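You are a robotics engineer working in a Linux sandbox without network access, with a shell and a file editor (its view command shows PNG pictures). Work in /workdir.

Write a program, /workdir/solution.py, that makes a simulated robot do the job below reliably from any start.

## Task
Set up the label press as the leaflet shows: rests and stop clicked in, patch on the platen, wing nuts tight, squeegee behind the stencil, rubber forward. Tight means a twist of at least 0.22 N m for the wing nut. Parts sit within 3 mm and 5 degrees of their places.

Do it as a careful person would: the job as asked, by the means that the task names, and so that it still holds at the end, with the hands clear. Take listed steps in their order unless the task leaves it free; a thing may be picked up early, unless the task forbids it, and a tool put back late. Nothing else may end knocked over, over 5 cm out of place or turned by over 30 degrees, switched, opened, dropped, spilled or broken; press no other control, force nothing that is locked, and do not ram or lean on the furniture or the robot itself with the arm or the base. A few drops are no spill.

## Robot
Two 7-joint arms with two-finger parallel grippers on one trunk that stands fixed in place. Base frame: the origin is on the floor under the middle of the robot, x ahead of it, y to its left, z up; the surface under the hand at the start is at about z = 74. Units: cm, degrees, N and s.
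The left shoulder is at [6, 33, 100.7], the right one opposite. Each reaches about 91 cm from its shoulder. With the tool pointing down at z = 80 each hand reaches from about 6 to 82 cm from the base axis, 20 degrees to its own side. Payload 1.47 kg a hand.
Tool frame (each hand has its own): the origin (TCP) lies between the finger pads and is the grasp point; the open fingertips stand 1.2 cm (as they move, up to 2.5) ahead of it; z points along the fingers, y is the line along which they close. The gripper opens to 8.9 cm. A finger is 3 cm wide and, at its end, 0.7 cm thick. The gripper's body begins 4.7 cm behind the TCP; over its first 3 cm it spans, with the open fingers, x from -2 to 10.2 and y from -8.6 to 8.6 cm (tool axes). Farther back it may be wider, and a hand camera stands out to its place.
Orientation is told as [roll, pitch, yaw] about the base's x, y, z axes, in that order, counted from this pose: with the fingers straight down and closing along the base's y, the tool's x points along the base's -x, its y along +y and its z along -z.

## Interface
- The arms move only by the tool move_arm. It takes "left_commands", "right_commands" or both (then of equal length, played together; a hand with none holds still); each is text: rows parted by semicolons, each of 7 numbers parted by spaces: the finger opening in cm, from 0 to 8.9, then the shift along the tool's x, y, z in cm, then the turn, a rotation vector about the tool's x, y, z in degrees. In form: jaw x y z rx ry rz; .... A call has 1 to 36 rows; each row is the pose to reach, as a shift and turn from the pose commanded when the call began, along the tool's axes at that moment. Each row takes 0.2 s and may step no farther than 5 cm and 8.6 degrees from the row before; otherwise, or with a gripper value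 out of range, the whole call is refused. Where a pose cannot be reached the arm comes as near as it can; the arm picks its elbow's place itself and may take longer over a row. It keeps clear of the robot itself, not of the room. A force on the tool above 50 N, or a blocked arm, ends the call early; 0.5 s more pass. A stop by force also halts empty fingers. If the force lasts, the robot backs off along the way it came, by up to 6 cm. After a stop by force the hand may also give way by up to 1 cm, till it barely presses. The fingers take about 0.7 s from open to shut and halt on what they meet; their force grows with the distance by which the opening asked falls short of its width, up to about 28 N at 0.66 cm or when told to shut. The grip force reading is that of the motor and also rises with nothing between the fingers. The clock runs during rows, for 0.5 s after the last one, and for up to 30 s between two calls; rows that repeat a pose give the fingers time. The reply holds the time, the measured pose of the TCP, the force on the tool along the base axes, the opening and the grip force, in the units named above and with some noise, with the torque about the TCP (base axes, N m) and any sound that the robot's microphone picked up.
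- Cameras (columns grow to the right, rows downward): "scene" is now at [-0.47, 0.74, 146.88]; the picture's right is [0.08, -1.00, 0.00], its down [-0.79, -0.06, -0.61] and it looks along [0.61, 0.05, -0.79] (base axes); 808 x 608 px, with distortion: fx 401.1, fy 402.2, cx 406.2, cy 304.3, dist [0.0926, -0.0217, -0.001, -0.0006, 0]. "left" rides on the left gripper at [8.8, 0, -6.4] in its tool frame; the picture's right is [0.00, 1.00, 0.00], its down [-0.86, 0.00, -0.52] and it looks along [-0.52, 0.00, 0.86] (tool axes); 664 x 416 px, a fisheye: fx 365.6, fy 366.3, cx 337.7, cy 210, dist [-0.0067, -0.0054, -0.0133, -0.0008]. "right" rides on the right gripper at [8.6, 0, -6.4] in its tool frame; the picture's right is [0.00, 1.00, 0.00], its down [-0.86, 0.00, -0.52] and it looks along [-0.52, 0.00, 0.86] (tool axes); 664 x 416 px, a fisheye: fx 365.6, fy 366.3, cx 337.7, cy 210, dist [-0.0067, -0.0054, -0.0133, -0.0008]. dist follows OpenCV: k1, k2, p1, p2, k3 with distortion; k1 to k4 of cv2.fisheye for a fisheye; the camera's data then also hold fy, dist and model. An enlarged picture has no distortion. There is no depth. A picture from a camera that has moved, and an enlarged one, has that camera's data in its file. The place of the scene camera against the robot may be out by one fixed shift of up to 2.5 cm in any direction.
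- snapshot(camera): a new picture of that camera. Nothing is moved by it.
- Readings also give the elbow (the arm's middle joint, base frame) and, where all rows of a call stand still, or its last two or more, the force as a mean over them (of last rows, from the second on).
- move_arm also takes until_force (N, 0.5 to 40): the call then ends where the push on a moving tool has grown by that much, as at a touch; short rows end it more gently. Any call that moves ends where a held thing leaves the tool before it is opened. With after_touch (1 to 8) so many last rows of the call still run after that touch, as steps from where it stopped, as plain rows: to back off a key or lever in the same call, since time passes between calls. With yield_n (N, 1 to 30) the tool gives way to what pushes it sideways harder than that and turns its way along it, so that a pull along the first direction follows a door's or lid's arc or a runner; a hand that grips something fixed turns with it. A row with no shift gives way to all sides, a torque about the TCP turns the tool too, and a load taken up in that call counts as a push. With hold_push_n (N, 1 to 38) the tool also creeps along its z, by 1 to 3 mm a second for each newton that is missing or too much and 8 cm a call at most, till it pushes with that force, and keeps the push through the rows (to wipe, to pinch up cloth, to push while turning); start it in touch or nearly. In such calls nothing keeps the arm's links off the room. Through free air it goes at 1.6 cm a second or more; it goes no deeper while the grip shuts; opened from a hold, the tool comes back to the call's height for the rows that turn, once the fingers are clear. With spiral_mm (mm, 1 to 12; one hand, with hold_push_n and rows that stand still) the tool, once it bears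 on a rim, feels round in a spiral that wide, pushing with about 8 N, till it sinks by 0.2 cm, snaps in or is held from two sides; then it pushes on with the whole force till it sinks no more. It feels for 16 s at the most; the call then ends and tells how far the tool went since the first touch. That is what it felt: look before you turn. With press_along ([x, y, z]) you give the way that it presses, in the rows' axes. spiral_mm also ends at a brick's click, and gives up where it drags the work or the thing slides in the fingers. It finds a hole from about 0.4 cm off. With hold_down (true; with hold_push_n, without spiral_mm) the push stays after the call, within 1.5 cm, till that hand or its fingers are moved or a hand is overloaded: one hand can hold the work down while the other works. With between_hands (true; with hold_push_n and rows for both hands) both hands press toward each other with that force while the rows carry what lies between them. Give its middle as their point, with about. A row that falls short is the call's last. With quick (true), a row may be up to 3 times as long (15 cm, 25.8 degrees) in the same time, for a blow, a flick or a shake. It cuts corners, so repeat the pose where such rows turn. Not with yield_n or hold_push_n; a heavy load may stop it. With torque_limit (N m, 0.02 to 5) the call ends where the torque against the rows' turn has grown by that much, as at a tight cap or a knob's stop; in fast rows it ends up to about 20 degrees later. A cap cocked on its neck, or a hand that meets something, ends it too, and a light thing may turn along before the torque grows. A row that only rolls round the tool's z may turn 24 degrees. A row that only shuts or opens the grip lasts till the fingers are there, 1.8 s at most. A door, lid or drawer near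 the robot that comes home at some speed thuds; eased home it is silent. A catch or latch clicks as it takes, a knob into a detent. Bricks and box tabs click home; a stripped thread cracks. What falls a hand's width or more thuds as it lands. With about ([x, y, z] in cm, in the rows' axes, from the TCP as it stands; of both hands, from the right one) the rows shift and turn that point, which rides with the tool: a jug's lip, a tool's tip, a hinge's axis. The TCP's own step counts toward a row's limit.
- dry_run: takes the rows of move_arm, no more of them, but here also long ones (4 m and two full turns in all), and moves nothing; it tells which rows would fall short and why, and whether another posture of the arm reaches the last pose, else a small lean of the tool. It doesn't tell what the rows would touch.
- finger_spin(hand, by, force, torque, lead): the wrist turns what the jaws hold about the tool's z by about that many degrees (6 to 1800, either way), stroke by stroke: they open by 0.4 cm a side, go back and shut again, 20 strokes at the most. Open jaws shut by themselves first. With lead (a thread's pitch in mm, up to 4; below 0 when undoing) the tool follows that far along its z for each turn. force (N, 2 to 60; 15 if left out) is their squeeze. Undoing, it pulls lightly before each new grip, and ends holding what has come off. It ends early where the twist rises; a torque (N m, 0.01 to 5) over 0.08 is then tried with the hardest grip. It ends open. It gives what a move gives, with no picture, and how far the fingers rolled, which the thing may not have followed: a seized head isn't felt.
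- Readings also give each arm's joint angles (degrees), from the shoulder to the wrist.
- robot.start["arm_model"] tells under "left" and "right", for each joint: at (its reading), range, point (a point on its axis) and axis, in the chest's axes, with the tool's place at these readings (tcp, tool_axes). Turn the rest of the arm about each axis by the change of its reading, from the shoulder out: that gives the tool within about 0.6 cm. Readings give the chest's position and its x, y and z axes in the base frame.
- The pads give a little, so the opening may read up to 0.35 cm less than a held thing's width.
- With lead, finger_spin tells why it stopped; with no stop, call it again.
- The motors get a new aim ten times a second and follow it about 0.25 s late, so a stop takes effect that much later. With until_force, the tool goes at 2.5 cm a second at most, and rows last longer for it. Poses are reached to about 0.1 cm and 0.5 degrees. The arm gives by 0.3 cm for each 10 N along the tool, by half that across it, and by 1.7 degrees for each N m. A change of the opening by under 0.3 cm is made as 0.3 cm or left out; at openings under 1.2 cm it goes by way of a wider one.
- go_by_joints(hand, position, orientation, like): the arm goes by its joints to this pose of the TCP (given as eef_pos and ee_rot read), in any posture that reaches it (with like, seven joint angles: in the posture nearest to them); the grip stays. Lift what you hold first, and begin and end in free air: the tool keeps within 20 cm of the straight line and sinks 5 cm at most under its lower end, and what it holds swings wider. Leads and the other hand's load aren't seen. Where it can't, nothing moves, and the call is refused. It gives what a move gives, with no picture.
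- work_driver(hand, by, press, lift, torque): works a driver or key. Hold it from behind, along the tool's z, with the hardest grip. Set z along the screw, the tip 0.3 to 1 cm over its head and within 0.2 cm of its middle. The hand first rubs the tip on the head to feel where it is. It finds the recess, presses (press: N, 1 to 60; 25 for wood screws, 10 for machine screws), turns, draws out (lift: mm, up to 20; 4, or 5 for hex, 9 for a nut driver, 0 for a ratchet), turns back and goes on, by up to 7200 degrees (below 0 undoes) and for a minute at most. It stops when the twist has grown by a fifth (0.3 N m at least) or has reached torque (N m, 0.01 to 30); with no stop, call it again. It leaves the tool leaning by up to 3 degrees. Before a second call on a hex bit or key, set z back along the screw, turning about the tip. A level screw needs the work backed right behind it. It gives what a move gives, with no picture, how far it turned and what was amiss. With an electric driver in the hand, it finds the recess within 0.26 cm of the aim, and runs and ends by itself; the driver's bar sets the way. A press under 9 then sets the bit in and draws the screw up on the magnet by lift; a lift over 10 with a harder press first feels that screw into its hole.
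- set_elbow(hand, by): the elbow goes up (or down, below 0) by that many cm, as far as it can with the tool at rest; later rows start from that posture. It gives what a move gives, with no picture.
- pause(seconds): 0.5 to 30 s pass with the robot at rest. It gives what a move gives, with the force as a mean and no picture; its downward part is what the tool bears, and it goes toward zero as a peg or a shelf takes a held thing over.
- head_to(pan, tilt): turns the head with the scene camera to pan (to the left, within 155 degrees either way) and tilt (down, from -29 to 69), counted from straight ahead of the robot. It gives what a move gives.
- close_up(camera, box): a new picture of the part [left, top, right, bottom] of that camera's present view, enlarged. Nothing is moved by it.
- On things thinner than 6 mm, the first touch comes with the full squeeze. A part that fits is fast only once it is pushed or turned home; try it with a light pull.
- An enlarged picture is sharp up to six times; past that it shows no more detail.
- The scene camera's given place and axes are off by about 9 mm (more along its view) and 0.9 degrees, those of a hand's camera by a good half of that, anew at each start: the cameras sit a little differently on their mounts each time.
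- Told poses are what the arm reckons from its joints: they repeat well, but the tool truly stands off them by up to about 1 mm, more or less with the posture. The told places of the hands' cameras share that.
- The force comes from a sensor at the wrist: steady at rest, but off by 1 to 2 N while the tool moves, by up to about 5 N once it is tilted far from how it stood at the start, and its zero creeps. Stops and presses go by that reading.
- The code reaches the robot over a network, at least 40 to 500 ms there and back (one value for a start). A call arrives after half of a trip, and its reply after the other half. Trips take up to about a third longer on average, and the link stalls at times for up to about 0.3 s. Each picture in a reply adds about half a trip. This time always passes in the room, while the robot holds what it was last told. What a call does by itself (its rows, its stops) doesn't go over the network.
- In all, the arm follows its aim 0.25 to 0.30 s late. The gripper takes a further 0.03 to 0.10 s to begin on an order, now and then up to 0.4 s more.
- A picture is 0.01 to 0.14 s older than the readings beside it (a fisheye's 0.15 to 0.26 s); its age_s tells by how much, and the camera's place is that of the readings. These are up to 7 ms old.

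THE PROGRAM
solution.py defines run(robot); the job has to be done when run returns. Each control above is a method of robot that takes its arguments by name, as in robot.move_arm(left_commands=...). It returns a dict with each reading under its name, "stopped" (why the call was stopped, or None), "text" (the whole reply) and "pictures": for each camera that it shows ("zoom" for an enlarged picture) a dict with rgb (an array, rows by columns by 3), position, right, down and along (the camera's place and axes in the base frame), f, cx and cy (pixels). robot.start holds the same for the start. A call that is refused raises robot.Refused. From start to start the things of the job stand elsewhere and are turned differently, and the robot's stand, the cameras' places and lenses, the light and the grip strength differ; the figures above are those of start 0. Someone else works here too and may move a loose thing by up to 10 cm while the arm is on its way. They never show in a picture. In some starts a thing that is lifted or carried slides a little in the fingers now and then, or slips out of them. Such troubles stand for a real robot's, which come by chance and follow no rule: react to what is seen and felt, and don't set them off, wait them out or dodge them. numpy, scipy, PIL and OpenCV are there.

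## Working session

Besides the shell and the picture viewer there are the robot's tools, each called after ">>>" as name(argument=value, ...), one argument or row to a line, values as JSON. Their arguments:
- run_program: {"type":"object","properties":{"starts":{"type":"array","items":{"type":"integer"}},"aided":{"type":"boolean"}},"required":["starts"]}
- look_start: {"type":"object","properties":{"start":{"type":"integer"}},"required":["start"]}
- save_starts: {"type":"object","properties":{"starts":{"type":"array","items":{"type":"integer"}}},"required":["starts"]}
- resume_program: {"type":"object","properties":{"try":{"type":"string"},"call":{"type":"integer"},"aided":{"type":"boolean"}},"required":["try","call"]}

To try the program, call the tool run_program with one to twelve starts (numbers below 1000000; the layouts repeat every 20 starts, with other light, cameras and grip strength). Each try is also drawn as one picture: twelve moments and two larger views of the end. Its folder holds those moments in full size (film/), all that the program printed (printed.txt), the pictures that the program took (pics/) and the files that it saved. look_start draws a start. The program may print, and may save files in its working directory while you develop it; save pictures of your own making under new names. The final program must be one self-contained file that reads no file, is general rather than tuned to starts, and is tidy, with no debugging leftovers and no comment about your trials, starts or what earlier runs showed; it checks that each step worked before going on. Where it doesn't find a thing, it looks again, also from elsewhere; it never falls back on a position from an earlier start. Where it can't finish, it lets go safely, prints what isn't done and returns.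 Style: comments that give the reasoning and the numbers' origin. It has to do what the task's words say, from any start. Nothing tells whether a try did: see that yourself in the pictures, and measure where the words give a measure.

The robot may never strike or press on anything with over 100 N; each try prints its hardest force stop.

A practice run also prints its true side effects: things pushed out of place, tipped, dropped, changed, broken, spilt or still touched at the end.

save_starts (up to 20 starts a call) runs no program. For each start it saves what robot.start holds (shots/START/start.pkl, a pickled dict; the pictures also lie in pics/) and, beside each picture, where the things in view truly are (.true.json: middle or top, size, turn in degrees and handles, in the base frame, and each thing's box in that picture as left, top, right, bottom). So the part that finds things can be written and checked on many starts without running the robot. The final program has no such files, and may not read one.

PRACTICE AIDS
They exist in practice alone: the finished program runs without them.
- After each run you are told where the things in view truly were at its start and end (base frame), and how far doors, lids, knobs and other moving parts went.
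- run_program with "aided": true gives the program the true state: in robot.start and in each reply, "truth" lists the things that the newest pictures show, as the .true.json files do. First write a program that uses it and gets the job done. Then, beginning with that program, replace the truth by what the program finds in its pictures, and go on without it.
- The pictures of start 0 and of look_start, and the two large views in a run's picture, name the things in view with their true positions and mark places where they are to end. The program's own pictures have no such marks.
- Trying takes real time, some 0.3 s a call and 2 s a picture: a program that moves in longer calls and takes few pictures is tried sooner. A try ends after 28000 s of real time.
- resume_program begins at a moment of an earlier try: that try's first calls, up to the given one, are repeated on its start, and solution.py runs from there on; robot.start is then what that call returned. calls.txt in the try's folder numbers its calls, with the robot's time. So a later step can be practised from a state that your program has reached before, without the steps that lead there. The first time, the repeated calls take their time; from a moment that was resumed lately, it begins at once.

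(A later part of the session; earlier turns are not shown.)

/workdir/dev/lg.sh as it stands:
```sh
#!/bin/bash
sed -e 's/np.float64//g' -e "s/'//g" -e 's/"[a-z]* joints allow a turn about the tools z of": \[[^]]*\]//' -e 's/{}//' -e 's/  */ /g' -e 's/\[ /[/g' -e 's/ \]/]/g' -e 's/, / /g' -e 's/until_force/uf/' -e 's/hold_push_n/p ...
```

>>> run_program(
  starts=[500,501,503,505,507,510,512,513,514,517],
  aided=true,
)

```text
start 500: the program ran to its end; ended at 1774 s after 894 calls; force stops 0; side effects: none; picture: runs/023_start500/film.png
truly, at the start (base frame, cm): white platen middle [53.9, 43.0, 75.1], turned -72.0 degrees; black patch middle [52.9, -27.0, 75.8], turned -96.0 degrees; orange spacer middle [56.9, -35.4, 74.4], turned -55.0 degrees; orange spacer middle [61.9, -26.4, 74.4], turned 126.0 degrees; violet label screen middle [74.9, 44.9, 74.9], turned 59.0 degrees; clamp bar middle [43.1, 30.1, 74.5], turned 66.0 degrees; label squeegee middle [43.2, -19.9, 74.8], turned 70.0 degrees; red screen rest middle [71.1, -16.7, 76.6], turned -107.0 degrees; red screen rest middle [69.6, -21.5, 76.6], turned -107.0 degrees; yellow side stop middle [68.2, -26.3, 77.4], turned -107.0 degrees; wing nut middle [58.5, -8.3, 75.1], turned -117.0 degrees; wing nut middle [52.3, -9.1, 75.1], turned -124.0 degrees; patch rest middle [52.9, -27.0, 74.8], turned -96.0 degrees; blue hinge plate middle [69.1, 10.0, 79.3], turned to 70.0 degrees (shut 0.0, open 70.0); stop holder middle [69.6, -21.5, 75.0], turned -107.0 degrees
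truly, at the end (base frame, cm): white platen middle [54.6, 10.0, 76.9], turned -90.0 degrees; black patch middle [54.4, 9.8, 77.8], turned -90.0 degrees; orange spacer middle [65.7, 15.5, 77.9], turned -28.0 degrees; orange spacer middle [65.7, 4.5, 77.9], turned 157.0 degrees; violet label screen middle [57.7, 9.9, 79.2], turned -90.0 degrees; clamp bar middle [65.7, 9.9, 80.6], turned -90.0 degrees; label squeegee middle [60.4, 10.0, 79.3], turned 90.0 degrees; red screen rest middle [48.8, 17.0, 76.4], turned -75.0 degrees; red screen rest middle [48.8, 3.0, 76.4], turned -79.0 degrees; yellow side stop middle [60.0, -1.0, 77.2], turned -98.0 degrees; wing nut middle [65.6, 4.5, 82.2], turned 10.0 degrees; wing nut middle [65.6, 15.5, 82.2], turned 20.0 degrees; patch rest middle [53.0, -27.0, 74.8], turned -96.0 degrees
truly, parts that move: blue hinge plate turns from 0 (shut) to 70 (open) degrees: 70 at the start, -0 to 70 on the way, -0 at the end
lay the patch on the platen: the patch doesn't show at its place
lay the squeegee behind the stencil: the squeegee doesn't show at its place
The press is set up.

start 501: the program ran to its end; ended at 1955 s after 1019 calls; force stops 0; side effects: none; picture: runs/023_start501/film.png
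truly, at the start (base frame, cm): white platen middle [41.5, 46.8, 75.1], turned -92.0 degrees; black patch middle [49.7, -26.3, 75.8], turned -99.0 degrees; orange spacer middle [37.5, -0.5, 74.4], turned 72.0 degrees; orange spacer middle [37.1, 5.8, 74.4], turned -52.0 degrees; violet label screen middle [64.8, 45.2, 74.9], turned 86.0 degrees; clamp bar middle [34.9, 22.8, 74.5], turned 104.0 degrees; label squeegee middle [45.9, -7.6, 74.8], turned 60.0 degrees; red screen rest middle [62.9, -8.1, 76.6], turned -94.0 degrees; red screen rest middle [62.5, -13.1, 76.6], turned -94.0 degrees; yellow side stop middle [62.2, -18.1, 77.4], turned -94.0 degrees; wing nut middle [55.9, -6.9, 74.9], turned 178.0 degrees; wing nut middle [51.7, -17.5, 75.1], turned -91.0 degrees; blue hinge plate middle [64.1, 15.0, 79.3], turned to 70.0 degrees (shut 0.0, open 70.0); patch rest middle [49.7, -26.3, 74.8], turned -99.0 degrees; stop holder middle [62.5, -13.1, 75.0], turned -94.0 degrees
truly, at the end (base frame, cm): white platen middle [49.5, 14.9, 76.9], turned 90.0 degrees; black patch middle [49.5, 14.8, 77.8], turned -89.0 degrees; orange spacer middle [60.7, 20.5, 77.9], turned 131.0 degrees; orange spacer middle [60.7, 9.4, 77.9], turned -55.0 degrees; violet label screen middle [52.7, 15.0, 79.2], turned -90.0 degrees; clamp bar middle [60.7, 15.1, 80.6], turned 90.0 degrees; label squeegee middle [55.4, 14.9, 79.3], turned 90.0 degrees; red screen rest middle [43.8, 22.0, 76.4], turned -89.0 degrees; red screen rest middle [43.8, 8.0, 76.4], turned -42.0 degrees; yellow side stop middle [55.0, 4.0, 77.2], turned -80.0 degrees; wing nut middle [60.6, 20.5, 82.2], turned 11.0 degrees; wing nut middle [60.6, 9.5, 82.2], turned 64.0 degrees; patch rest middle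 [49.7, -26.3, 74.8], turned -99.0 degrees
truly, parts that move: blue hinge plate turns from 0 (shut) to 70 (open) degrees: 70 at the start, -0 to 70 on the way, -0 at the end
lay the patch on the platen: the patch doesn't show at its place
lay the patch on the platen: the patch doesn't show at its place
lay the squeegee behind the stencil: the squeegee doesn't show at its place
The press is set up.

start 503: the program ran to its end; ended at 1617 s after 938 calls; force stops 0; side effects: none; picture: runs/023_start503/film.png
truly, at the start (base frame, cm): white platen middle [42.1, 33.9, 75.1], turned -97.0 degrees; black patch middle [40.6, -35.2, 75.8], turned -80.0 degrees; orange spacer middle [68.2, -7.4, 74.4], turned -88.0 degrees; orange spacer middle [30.9, -7.5, 74.4], turned 157.0 degrees; violet label screen middle [59.4, 41.0, 74.9], turned 4.0 degrees; clamp bar middle [33.1, 33.1, 74.5], turned 75.0 degrees; label squeegee middle [35.2, -22.7, 74.8], turned -119.0 degrees; red screen rest middle [55.0, -15.9, 76.6], turned -57.0 degrees; red screen rest middle [57.7, -20.1, 76.6], turned -57.0 degrees; yellow side stop middle [60.5, -24.3, 77.4], turned -57.0 degrees; wing nut middle [46.9, -13.4, 74.9], turned -155.0 degrees; wing nut middle [44.4, -22.3, 75.1], turned -81.0 degrees; blue hinge plate middle [59.1, 5.0, 79.3], turned to 70.0 degrees (shut 0.0, open 70.0); patch rest middle [40.6, -35.2, 74.8], turned -80.0 degrees; stop holder middle [57.7, -20.1, 75.0], turned -57.0 degrees
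truly, at the end (base frame, cm): white platen middle [44.6, 4.9, 76.9], turned 90.0 degrees; black patch middle [44.5, 5.0, 77.8], turned 90.0 degrees; orange spacer middle [55.7, -0.5, 77.9], turned -88.0 degrees; orange spacer middle [55.6, 10.5, 77.9], turned -173.0 degrees; violet label screen middle [47.7, 4.9, 79.2], turned -90.0 degrees; clamp bar middle [55.7, 5.0, 80.6], turned -90.0 degrees; label squeegee middle [50.4, 5.0, 79.3], turned 90.0 degrees; red screen rest middle [38.8, 12.0, 76.4], turned -30.0 degrees; red screen rest middle [38.8, -2.0, 76.4], turned -36.0 degrees; yellow side stop middle [50.0, -6.0, 77.2], turned -42.0 degrees; wing nut middle [55.6, 10.5, 82.2], turned 67.0 degrees; wing nut middle [55.6, -0.5, 82.2], turned 65.0 degrees; patch rest middle [40.6, -35.2, 74.8], turned -80.0 degrees; stop holder middle [57.7, -20.1, 75.0], turned -57.0 degrees
truly, parts that move: blue hinge plate turns from 0 (shut) to 70 (open) degrees: 70 at the start, -0 to 70 on the way, -0 at the end
lay the patch on the platen: the patch doesn't show at its place
lay the squeegee behind the stencil: the fingers shut to 3.4 cm where the squeegee was
lay the squeegee behind the stencil: the squeegee doesn't show at its place
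lay the squeegee behind the stencil: the fingers met something on their way round the squeegee
The press is set up.

start 505: the program ran to its end; ended at 1272 s after 757 calls; force stops 0; side effects: none; picture: runs/023_start505/film.png
truly, at the start (base frame, cm): white platen middle [39.3, 34.3, 75.1], turned -76.0 degrees; black patch middle [34.8, -35.2, 75.8], turned -108.0 degrees; orange spacer middle [56.4, -9.3, 74.4], turned 157.0 degrees; orange spacer middle [25.4, 6.8, 74.4], turned -101.0 degrees; violet label screen middle [57.6, 30.1, 74.9], turned -79.0 degrees; clamp bar middle [29.9, 31.3, 74.5], turned 88.0 degrees; label squeegee middle [35.4, -19.3, 74.8], turned 91.0 degrees; red screen rest middle [53.2, -21.0, 76.6], turned -84.0 degrees; red screen rest middle [53.7, -25.9, 76.6], turned -84.0 degrees; yellow side stop middle [54.2, -30.9, 77.4], turned -84.0 degrees; wing nut middle [48.7, -14.6, 74.9], turned -161.0 degrees; wing nut middle [45.4, -22.8, 75.1], turned -54.0 degrees; stop holder middle [53.7, -25.9, 75.0], turned -84.0 degrees; press leaflet middle [72.2, -8.0, 87.3], turned -82.0 degrees; patch rest middle [34.8, -35.2, 74.8], turned -108.0 degrees; blue hinge plate middle [54.1, 5.0, 79.3], turned to 70.0 degrees (shut 0.0, open 70.0)
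truly, at the end (base frame, cm): white platen middle [39.6, 5.1, 76.9], turned -90.0 degrees; black patch middle [39.5, 5.0, 77.8], turned -90.0 degrees; orange spacer middle [50.6, -0.5, 77.9], turned 96.0 degrees; orange spacer middle [50.6, 10.6, 77.9], turned -73.0 degrees; violet label screen middle [42.7, 5.0, 79.2], turned -90.0 degrees; clamp bar middle [50.7, 5.0, 80.6], turned 90.0 degrees; label squeegee middle [45.4, 5.1, 79.3], turned 90.0 degrees; red screen rest middle [33.8, 12.0, 76.4], turned -26.0 degrees; red screen rest middle [33.8, -2.0, 76.4], turned -26.0 degrees; yellow side stop middle [45.0, -6.0, 77.2], turned -59.0 degrees; wing nut middle [50.6, 10.5, 82.2], turned -108.0 degrees; wing nut middle [50.6, -0.5, 82.2], turned 63.0 degrees; patch rest middle [34.8, -35.2, 74.8], turned -108.0 degrees; stop holder middle [53.7, -25.9, 75.0], turned -84.0 degrees
truly, parts that move: blue hinge plate turns from 0 (shut) to 70 (open) degrees: 70 at the start, -0 to 70 on the way, -0 at the end
The press is set up.

start 507: the program ran to its end; ended at 1701 s after 955 calls; force stops 0; side effects: none; picture: runs/023_start507/film.png
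truly, at the start (base frame, cm): white platen middle [35.2, 29.8, 75.1], turned -113.0 degrees; black patch middle [39.0, -33.0, 75.8], turned -73.0 degrees; orange spacer middle [58.2, -19.4, 74.4], turned -96.0 degrees; orange spacer middle [25.7, -15.3, 74.4], turned 49.0 degrees; violet label screen middle [56.2, 32.6, 74.9], turned -72.0 degrees; clamp bar middle [24.1, 33.6, 74.5], turned -96.0 degrees; label squeegee middle [27.3, -25.6, 74.8], turned -133.0 degrees; red screen rest middle [52.7, -20.1, 76.6], turned -93.0 degrees; red screen rest middle [52.5, -25.1, 76.6], turned -93.0 degrees; yellow side stop middle [52.2, -30.1, 77.4], turned -93.0 degrees; wing nut middle [53.4, -13.6, 75.1], turned -120.0 degrees; wing nut middle [37.3, -15.6, 74.9], turned 98.0 degrees; blue hinge plate middle [54.1, 5.0, 79.3], turned to 70.0 degrees (shut 0.0, open 70.0); stop holder middle [52.5, -25.1, 75.0], turned -93.0 degrees; patch rest middle [39.0, -33.0, 74.8], turned -73.0 degrees; press leaflet middle [71.6, -2.7, 87.3], turned -89.0 degrees
truly, at the end (base frame, cm): white platen middle [39.5, 4.9, 76.9], turned 90.0 degrees; black patch middle [39.4, 4.9, 77.8], turned 90.0 degrees; orange spacer middle [50.6, -0.4, 77.9], turned -36.0 degrees; orange spacer middle [50.6, 10.6, 77.9], turned 51.0 degrees; violet label screen middle [42.7, 5.0, 79.2], turned -90.0 degrees; clamp bar middle [50.6, 4.9, 80.6], turned 90.0 degrees; label squeegee middle [45.3, 4.9, 79.3], turned 90.0 degrees; red screen rest middle [33.8, 12.0, 76.4], turned -61.0 degrees; red screen rest middle [33.8, -2.0, 76.4], turned -31.0 degrees; yellow side stop middle [45.0, -6.0, 77.2], turned -54.0 degrees; wing nut middle [50.6, -0.5, 82.2], turned 75.0 degrees; wing nut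 middle [50.6, 10.5, 82.2], turned -97.0 degrees; patch rest middle [39.0, -33.0, 74.8], turned -73.0 degrees; stop holder middle [52.5, -25.1, 75.0], turned -93.0 degrees
truly, parts that move: blue hinge plate turns from 0 (shut) to 70 (open) degrees: 70 at the start, 0 to 70 on the way, -0 at the end
lay the patch on the platen: the patch doesn't show at its place
lay the squeegee behind the stencil: the squeegee doesn't show at its place
The press is set up.

start 510: the program ran to its end; ended at 1994 s after 1118 calls; force stops 0; side effects: none; picture: runs/023_start510/film.png
truly, at the start (base frame, cm): white platen middle [35.2, 39.4, 75.1], turned -102.0 degrees; black patch middle [36.2, -25.9, 75.8], turned -88.0 degrees; orange spacer middle [24.3, 1.9, 74.4], turned 81.0 degrees; orange spacer middle [59.1, -2.7, 74.4], turned -160.0 degrees; violet label screen middle [55.2, 47.3, 74.9], turned -153.0 degrees; clamp bar middle [26.8, 31.4, 74.5], turned 89.0 degrees; label squeegee middle [29.2, -13.4, 74.8], turned 34.0 degrees; red screen rest middle [49.6, -9.2, 76.6], turned -53.0 degrees; red screen rest middle [52.6, -13.2, 76.6], turned -53.0 degrees; yellow side stop middle [55.6, -17.2, 77.4], turned -53.0 degrees; wing nut middle [40.0, -5.9, 74.9], turned -64.0 degrees; wing nut middle [49.4, -2.2, 74.9], turned 98.0 degrees; stop holder middle [52.6, -13.2, 75.0], turned -53.0 degrees; blue hinge plate middle [54.1, 15.0, 79.3], turned to 70.0 degrees (shut 0.0, open 70.0); patch rest middle [36.2, -25.9, 74.8], turned -88.0 degrees; press leaflet middle [72.8, 7.8, 87.3], turned -87.0 degrees
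truly, at the end (base frame, cm): white platen middle [39.6, 15.0, 76.9], turned 90.0 degrees; black patch middle [39.5, 15.0, 77.8], turned -90.0 degrees; orange spacer middle [50.7, 20.5, 77.9], turned 118.0 degrees; orange spacer middle [50.6, 9.5, 77.9], turned -157.0 degrees; violet label screen middle [42.7, 15.0, 79.2], turned -90.0 degrees; clamp bar middle [50.6, 15.0, 80.6], turned 90.0 degrees; label squeegee middle [45.4, 14.7, 79.3], turned 90.0 degrees; red screen rest middle [33.8, 22.0, 76.4], turned -49.0 degrees; red screen rest middle [33.8, 8.0, 76.4], turned -21.0 degrees; yellow side stop middle [45.0, 4.0, 77.2], turned -33.0 degrees; wing nut middle [50.6, 20.5, 82.2], turned -161.0 degrees; wing nut middle [50.6, 9.5, 82.2], turned -99.0 degrees; patch rest middle [36.2, -25.9, 74.8], turned -88.0 degrees; blue hinge plate middle [52.5, 15.0, 77.5], turned to -0.0 degrees (shut 0.0, open 70.0)
truly, parts that move: blue hinge plate turns from 0 (shut) to 70 (open) degrees: 70 at the start, -0 to 70 on the way, -0 at the end
lay the patch on the platen: the patch doesn't show at its place
tighten a wing nut on the right stud: the left hand has no clear way to [ 28.  42. 100.]
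lay the squeegee behind the stencil: the squeegee did not come up
lay the squeegee behind the stencil: the squeegee doesn't show at its place
lay the squeegee behind the stencil: the squeegee doesn't show at its place
lay the squeegee behind the stencil: the fingers met something on their way round the squeegee
The press is set up.

start 512: the program ran to its end; ended at 1291 s after 751 calls; force stops 0; side effects: none; picture: runs/023_start512/film.png
truly, at the start (base frame, cm): white platen middle [37.6, 18.1, 75.1], turned 94.0 degrees; black patch middle [36.2, -41.6, 75.8], turned -87.0 degrees; orange spacer middle [51.8, -50.9, 74.4], turned -85.0 degrees; orange spacer middle [50.8, -22.7, 74.4], turned 179.0 degrees; violet label screen middle [55.6, 21.5, 74.9], turned -120.0 degrees; clamp bar middle [28.4, 23.9, 74.5], turned -78.0 degrees; label squeegee middle [26.5, -30.4, 74.8], turned 115.0 degrees; red screen rest middle [54.6, -30.9, 76.6], turned -111.0 degrees; red screen rest middle [52.8, -35.5, 76.6], turned -111.0 degrees; yellow side stop middle [51.0, -40.2, 77.4], turned -111.0 degrees; wing nut middle [42.1, -24.9, 74.9], turned 130.0 degrees; wing nut middle [44.4, -35.0, 75.1], turned -70.0 degrees; blue hinge plate middle [54.1, -5.0, 79.3], turned to 70.0 degrees (shut 0.0, open 70.0); patch rest middle [36.2, -41.6, 74.8], turned -87.0 degrees; stop holder middle [52.8, -35.5, 75.0], turned -111.0 degrees
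truly, at the end (base frame, cm): white platen middle [39.5, -5.0, 76.9], turned 90.0 degrees; black patch middle [39.5, -5.1, 77.8], turned 90.0 degrees; orange spacer middle [50.7, 0.6, 77.9], turned -23.0 degrees; orange spacer middle [50.6, -10.4, 77.9], turned -151.0 degrees; violet label screen middle [42.7, -5.1, 79.2], turned -90.0 degrees; clamp bar middle [50.6, -5.0, 80.6], turned -90.0 degrees; label squeegee middle [45.5, -4.9, 79.3], turned 90.0 degrees; red screen rest middle [33.8, 2.0, 76.4], turned -59.0 degrees; red screen rest middle [33.8, -12.0, 76.4], turned -68.0 degrees; yellow side stop middle [45.0, -16.0, 77.2], turned -56.0 degrees; wing nut middle [50.6, 0.5, 82.2], turned -176.0 degrees; wing nut middle [50.6, -10.5, 82.2], turned 70.0 degrees; patch rest middle [36.2, -41.6, 74.8], turned -87.0 degrees; stop holder middle [52.8, -35.4, 75.0], turned -110.0 degrees
truly, parts that move: blue hinge plate turns from 0 (shut) to 70 (open) degrees: 70 at the start, -0 to 70 on the way, -0 at the end
The press is set up.

start 513: the program ran to its end; ended at 1877 s after 1074 calls; force stops 0; side effects: none; picture: runs/023_start513/film.png
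truly, at the start (base frame, cm): white platen middle [33.0, 37.5, 75.1], turned -87.0 degrees; black patch middle [42.8, -32.0, 75.8], turned -92.0 degrees; orange spacer middle [34.2, -29.3, 74.4], turned 10.0 degrees; orange spacer middle [57.7, -11.7, 74.4], turned -127.0 degrees; violet label screen middle [49.9, 44.3, 74.9], turned 88.0 degrees; clamp bar middle [25.9, 28.6, 74.5], turned -92.0 degrees; label squeegee middle [31.2, -15.2, 74.8], turned -176.0 degrees; red screen rest middle [55.5, -21.1, 76.6], turned -101.0 degrees; red screen rest middle [54.5, -26.0, 76.6], turned -101.0 degrees; yellow side stop middle [53.5, -30.9, 77.4], turned -101.0 degrees; wing nut middle [43.0, -15.0, 74.9], turned 35.0 degrees; wing nut middle [30.6, -23.6, 74.9], turned -128.0 degrees; blue hinge plate middle [54.1, 5.0, 79.3], turned to 70.0 degrees (shut 0.0, open 70.0); patch rest middle [42.8, -32.0, 74.8], turned -92.0 degrees; press leaflet middle [74.4, 4.0, 87.3], turned -96.0 degrees; stop holder middle [54.5, -26.0, 75.0], turned -101.0 degrees
truly, at the end (base frame, cm): white platen middle [39.5, 5.0, 76.9], turned 90.0 degrees; black patch middle [39.4, 4.6, 78.0], turned -88.0 degrees; orange spacer middle [50.6, 10.6, 77.9], turned 38.0 degrees; orange spacer middle [50.5, -0.4, 77.9], turned -163.0 degrees; violet label screen middle [42.7, 5.1, 79.3], turned -91.0 degrees; clamp bar middle [50.7, 5.0, 80.6], turned 90.0 degrees; label squeegee middle [45.3, 4.8, 79.5], turned 89.0 degrees; red screen rest middle [33.8, 12.0, 76.4], turned -70.0 degrees; red screen rest middle [33.8, -2.0, 76.4], turned -36.0 degrees; yellow side stop middle [45.0, -6.0, 77.2], turned -69.0 degrees; wing nut middle [50.7, -0.5, 82.3], turned -107.0 degrees;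 wing nut middle [50.7, 10.5, 82.3], turned -159.0 degrees; patch rest middle [42.8, -32.0, 74.8], turned -92.0 degrees; stop holder middle [54.5, -26.0, 75.0], turned -101.0 degrees
truly, parts that move: blue hinge plate turns from 0 (shut) to 70 (open) degrees: 70 at the start, -0 to 70 on the way, 0.7 at the end
lay the patch on the platen: the patch doesn't show at its place
lay the patch on the platen: the patch doesn't show at its place
put the clamp bar on the studs: the fingers shut to 1.63 cm where the bar was
put the clamp bar on the studs: the bar did not come up
lay the squeegee behind the stencil: the squeegee doesn't show at its place
The press is set up.

start 514: the program ran to its end; ended at 1889 s after 934 calls; force stops 0; side effects: none; picture: runs/023_start514/film.png
truly, at the start (base frame, cm): white platen middle [34.9, 28.6, 75.1], turned -100.0 degrees; black patch middle [30.5, -37.9, 75.8], turned -89.0 degrees; orange spacer middle [41.9, -25.1, 74.4], turned -109.0 degrees; orange spacer middle [56.4, -39.0, 74.4], turned -49.0 degrees; violet label screen middle [65.8, 36.5, 74.9], turned 151.0 degrees; clamp bar middle [27.2, 21.5, 74.5], turned -88.0 degrees; label squeegee middle [25.0, -22.2, 74.8], turned 82.0 degrees; red screen rest middle [51.6, -20.1, 76.6], turned -81.0 degrees; red screen rest middle [52.4, -25.0, 76.6], turned -81.0 degrees; yellow side stop middle [53.2, -29.9, 77.4], turned -81.0 degrees; wing nut middle [39.1, -17.9, 75.1], turned -90.0 degrees; wing nut middle [44.4, -19.0, 75.1], turned -80.0 degrees; blue hinge plate middle [54.1, 0.0, 79.3], turned to 70.0 degrees (shut 0.0, open 70.0); patch rest middle [30.5, -37.9, 74.8], turned -89.0 degrees; stop holder middle [52.4,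 -25.0, 75.0], turned -81.0 degrees; press leaflet middle [72.9, -4.3, 87.3], turned -106.0 degrees
truly, at the end (base frame, cm): white platen middle [39.5, -0.1, 76.9], turned 90.0 degrees; black patch middle [39.5, -0.1, 77.8], turned 90.0 degrees; orange spacer middle [50.5, -5.5, 77.9], turned -83.0 degrees; orange spacer middle [50.6, 5.6, 77.9], turned -21.0 degrees; violet label screen middle [42.7, 0.1, 79.2], turned -90.0 degrees; clamp bar middle [50.7, 0.1, 80.6], turned 90.0 degrees; label squeegee middle [45.3, -0.1, 79.3], turned 90.0 degrees; red screen rest middle [33.8, 7.0, 76.4], turned -55.0 degrees; red screen rest middle [33.8, -7.0, 76.4], turned -50.0 degrees; yellow side stop middle [45.0, -11.0, 77.2], turned -61.0 degrees; wing nut middle [50.6, 5.5, 82.2], turned 71.0 degrees; wing nut middle [50.6, -5.5, 82.2], turned 61.0 degrees; patch rest middle [30.5, -37.9, 74.8], turned -89.0 degrees; stop holder middle [52.4, -24.9, 75.0], turned -81.0 degrees
truly, parts that move: blue hinge plate turns from 0 (shut) to 70 (open) degrees: 70 at the start, -0 to 70 on the way, -0 at the end
lay the patch on the platen: the patch doesn't show at its place
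put the clamp bar on the studs: the bar did not come up
lay the squeegee behind the stencil: the squeegee doesn't show at its place
lay the squeegee behind the stencil: the fingers shut to 3.4 cm where the squeegee was
The press is set up.

start 517: the program ran to its end; ended at 1722 s after 964 calls; force stops 0; side effects: none; picture: runs/023_start517/film.png
truly, at the start (base frame, cm): white platen middle [44.6, 27.4, 75.1], turned -68.0 degrees; black patch middle [48.2, -36.9, 75.8], turned -75.0 degrees; orange spacer middle [51.9, -27.2, 74.4], turned -143.0 degrees; orange spacer middle [35.5, -10.1, 74.4], turned 20.0 degrees; violet label screen middle [70.3, 29.8, 74.9], turned -70.0 degrees; clamp bar middle [36.2, 7.8, 74.5], turned -84.0 degrees; label squeegee middle [37.3, -23.5, 74.8], turned 107.0 degrees; red screen rest middle [60.3, -19.8, 74.9], turned 10.0 degrees; red screen rest middle [62.7, -31.7, 76.6], turned -105.0 degrees; yellow side stop middle [61.4, -36.5, 77.4], turned -105.0 degrees; wing nut middle [48.9, -19.7, 75.1], turned -95.0 degrees; wing nut middle [54.1, -21.4, 74.9], turned -80.0 degrees; blue hinge plate middle [64.1, 0.0, 79.3], turned to 70.0 degrees (shut 0.0, open 70.0); patch rest middle [48.2, -36.9, 74.8], turned -75.0 degrees; stop holder middle [62.7, -31.7, 75.0], turned -105.0 degrees; press leaflet middle [81.7, -11.3, 87.3], turned -99.0 degrees
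truly, at the end (base frame, cm): white platen middle [49.5, 0.0, 76.9], turned -90.0 degrees; black patch middle [49.5, -0.1, 77.8], turned 90.0 degrees; orange spacer middle [60.6, -5.5, 77.9], turned -142.0 degrees; orange spacer middle [60.6, 5.5, 77.9], turned 14.0 degrees; violet label screen middle [52.7, 0.2, 79.2], turned -90.0 degrees; clamp bar middle [60.7, 0.0, 80.6], turned -90.0 degrees; label squeegee middle [55.4, -0.1, 79.3], turned 90.0 degrees; red screen rest middle [43.8, -7.0, 76.4], turned -34.0 degrees; red screen rest middle [43.8, 7.0, 76.4], turned -61.0 degrees; yellow side stop middle [55.0, -11.0, 77.2], turned -55.0 degrees; wing nut middle [60.6, -5.5, 82.2], turned 69.0 degrees; wing nut middle [60.6, 5.5, 82.2], turned -172.0 degrees; patch rest middle [48.2, -36.9, 74.8], turned -75.0 degrees; stop holder middle [62.7, -31.7, 75.0], turned -105.0 degrees
truly, parts that move: blue hinge plate turns from 0 (shut) to 70 (open) degrees: 70 at the start, -0 to 70 on the way, -0 at the end
lay the patch on the platen: the patch doesn't show at its place
lay the squeegee behind the stencil: the squeegee doesn't show at its place
The press is set up.
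```

```bash
cd /workdir; dev/lg.sh 023_start513 | grep -v '^ #' | awk '/PICK patch/{p=1} /PICK spacer/{p=0} p' | cut -c1-190
```

```text
PICK patch right cost 0 width 5.2 [-11.68 -37.02 1.84]
 confirm patch [-0.01 -0.03 0. 0. 0. -0.05] vs truth [0. -0.01 0.13] tilt 0 score 0.83
 inhand (0.84 -0.12 -0.06 0.05)
 watch patch fits [0.87 0.87 0.87 0.57 0.27] first (-0.02 -0.01 0.01) vs truth [0.02 0.11 0.09] tilt 1
 press [0.01 -0.06 0. 0. 0. -0.03] abs [54.51 4.92 74.09]
 lower left 0.02
CHECK patch 1 score 0.89 share 0.85 miss [0.04 0.01 -0.2] fit vs truth [-0.13 0.03 0.14] tilt 0 goal vs truth [-0.09 0.04 0.14] tilt 0
FORCED patch True
CHECK patch 3 score 0.87 share 0.78 miss [0.05 -0.03 -0.13] fit vs truth [-0.14 0.07 0.14] tilt 0 goal vs truth [-0.09 0.04 0.14] tilt 0
FORCED patch True
TROUBLE the patch doesnt show at its place
CHECK patch 3 score 0.85 share 0.76 miss [0.01 -0.17 0.11] fit vs truth [-0.08 -0.08 0.14] tilt 0 goal vs truth [-0.1 0.09 0.14] tilt 0
FORCED patch True
 finds patch [(0.85 -15.1 -0.2 3.8 up) (0.85 -15.1 -0.2 3.8 up) (0.62 -15.4 -0.5 5.4 up) (0.62 -15.5 -0.5 5.4 up)] vs truth [-0.05 -0.08 0.14] tilt 0
PICK patch left cost 0 width 5.2 [-15.05 -0.17 3.85]
 confirm patch [0.13 0.04 0. 0. 0. -0.21] vs truth [-0.18 -0.12 0.14] tilt 0 score 0.90
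 inhand (0.85 0.27 -0.14 -0.24)
 watch patch fits [0.85 0.85 0.85 0.5 0.44] first (-0.46 0.14 0.42) APPLIED [0.14 -0.47 -0.42 -0.92 0.17 -0.25] vs truth [-0.25 0.28 -0.3] tilt 0
 press [-0. -0.01 0. 0. 0. -0.04] abs [54.47 4.87 74.07]
 lower left -0.13
CHECK patch 1 score 0.90 share 0.85 miss [-0.22 0.45 -0.51] fit vs truth [-0.01 -0.15 -0.08] tilt 2 goal vs truth [-0.23 0.29 -0.08] tilt 2
CHECK patch 3 score 0.88 share 0.83 miss [-0.21 0.42 0.01] fit vs truth [-0.02 -0.13 -0.08] tilt 2 goal vs truth [-0.23 0.29 -0.08] tilt 2
TROUBLE the patch doesnt show at its place
CHECK patch 3 score 0.88 share 0.83 miss [0.17 -0.52 0.01] fit vs truth [-0.02 -0.13 -0.06] tilt 2 goal vs truth [-0.2 0.39 -0.06] tilt 2
 finds patch [(0.88 -14.9 -0.5 3.8 up) (0.88 -14.9 -0.5 3.8 up) (0.85 -14.9 -0.5 3.8 up) (0.85 -14.9 -0.5 3.8 up)] vs truth [-0.04 -0.14 -0.08] tilt 2
PICK patch left cost 0 width 5.2 [-14.94 -0.53 3.83]
 confirm patch [-0.01 -0. 0. 0. 0. -0.53] vs truth [-0.02 -0.13 -0.08] tilt 2 score 0.89
 inhand (0.75 0.31 -0.01 -0.25)
 watch patch fits [0.87 0.64 0.49 0.49 0.3] first (-0.44 0.04 0.22) APPLIED [0.03 -0.41 -0.24 3.66 0.18 -0.08] vs truth [-0.12 0.29 -0.29] tilt 3
 press [-0.01 -0. 0. 0. 0. -0.03] abs [54.46 4.88 74.07]
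 lower left 0.03
CHECK patch 1 score 0.89 share 0.83 miss [-0.08 0.33 0.63] fit vs truth [-0.05 0.07 -0.08] tilt 2 goal vs truth [-0.14 0.4 -0.08] tilt 2
 finds spacer [(0.86 3.1 -16.7 0.4 up)] vs truth [-0.08 -0.02 0.08] tilt 0
```

```bash
cd /workdir; dev/lg.sh 023_start510 | grep -v '^ #' | awk '/PICK squeegee/{p=1} p' | cut -c1-190
```

```text
PICK squeegee right cost 0 width 4.2 [-25.38 -28.38 0.83]
 confirm squeegee [0.04 0.15 0. 0. 0. -0.08] vs truth [0.08 -0.03 0.02] tilt 0 score 0.76
TROUBLE the squeegee did not come up [(0.77 -0.1 0.05 0.26)]
 finds squeegee [(0.75 -25.3 -28.6 0.6 up) (0.75 -25.3 -28.6 0.6 up) (0.75 -25.3 -28.6 0.6 up) (0.75 -25.3 -28.6 0.6 up)] vs truth [-0.01 -0.11 -0.26] tilt 0
PICK squeegee left cost 0 width 4.2 [-25.32 -28.61 0.55]
 confirm squeegee [-0.12 0.04 0.01 0. -0. 0.02] vs truth [-0.04 0.01 -0.26] tilt 0 score 0.86
 inhand (0.78 -0.1 0.04 0.03)
 watch squeegee fits [0.74 0.74 0.75 0.62 0.6] first (-0.02 0.02 -0.07) vs truth [-0.01 -0.02 -0.22] tilt 2
 press [0.01 -0.05 0. 0. 0. -0.04] abs [54.5 14.92 74.05]
 lower left -0.08
CHECK squeegee 1 score 0.81 share 0.79 miss [-0.02 -0.2 0.16] fit vs truth [-0.11 -0.17 0.] tilt 0 goal vs truth [-0.1 0.03 0.] tilt 0
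FORCED squeegee True
CHECK squeegee 3 score 0.71 share 0.75 miss [-0.03 -0.12 0.08] fit vs truth [-0.13 -0.1 0.] tilt 0 goal vs truth [-0.1 0.03 0.] tilt 0
FORCED squeegee True
TROUBLE the squeegee doesnt show at its place
CHECK squeegee 3 score 0.71 share 0.74 miss [-0.02 -0.09 -0.06] fit vs truth [-0.12 -0.08 -0.06] tilt 0 goal vs truth [-0.1 0. -0.06] tilt 0
FORCED squeegee True
 finds squeegee [(0.71 -9.2 -0.1 5.2 up) (0.67 -9.2 -0.1 5.2 up) (0.67 -9.2 -0.1 5.2 up) (0.67 -9.2 -0.1 5.2 up)] vs truth [-0.11 -0.08 -0.06] tilt 0
PICK squeegee left cost 0 width 4.2 [-9.21 -0.09 5.25]
 confirm squeegee [-0. -0.05 0. 0. 0. 0.05] vs truth [-0.11 -0.13 -0.06] tilt 0 score 0.82
 inhand (0.8 0 0.05 -0.03)
 watch squeegee fits [0.8 0.8 0.8 0.65 0.62] first (-0.22 0.03 0.18) APPLIED [-0.03 0.2 -0.18 -0.95 0.14 -0.06] vs truth [-0.05 0.12 -0.21] tilt 1
 press [0.02 -0.04 0. 0. 0. -0.02] abs [54.51 14.92 74.05]
 lower left -0.19
CHECK squeegee 1 score 0.81 share 0.80 miss [-0.03 -0.3 -0.16] fit vs truth [-0.12 -0.07 0.] tilt 0 goal vs truth [-0.09 0.23 0.] tilt 0
CHECK squeegee 3 score 0.70 share 0.74 miss [-0.02 -0.25 -0.12] fit vs truth [-0.11 -0.03 0.] tilt 0 goal vs truth [-0.09 0.23 0.] tilt 0
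TROUBLE the squeegee doesnt show at its place
CHECK squeegee 3 score 0.71 share 0.76 miss [-0. -0.21 -0.22] fit vs truth [-0.11 -0.01 -0.06] tilt 0 goal vs truth [-0.1 0.2 -0.06] tilt 0
 finds squeegee [(0.72 -9.2 -0.2 5.2 up) (0.67 -9.2 -0.2 5.3 up) (0.67 -9.2 -0.2 5.3 up) (0.67 -9.2 -0.2 5.3 up)] vs truth [-0.1 -0. -0.06] tilt 0
PICK squeegee left cost 0 width 4.2 [-9.2 -0.21 5.25]
 confirm squeegee [-0.01 -0.05 0. 0. 0. 0.07] vs truth [-0.11 -0.05 -0.06] tilt 0 score 0.81
TROUBLE the fingers met something on their way round the squeegee
CHECK squeegee 3 score 0.72 share 0.75 miss [-0.01 -0.2 -0.22] fit vs truth [-0.11 -0. -0.06] tilt 0 goal vs truth [-0.1 0.2 -0.06] tilt 0
cpu 196 MB 313
```

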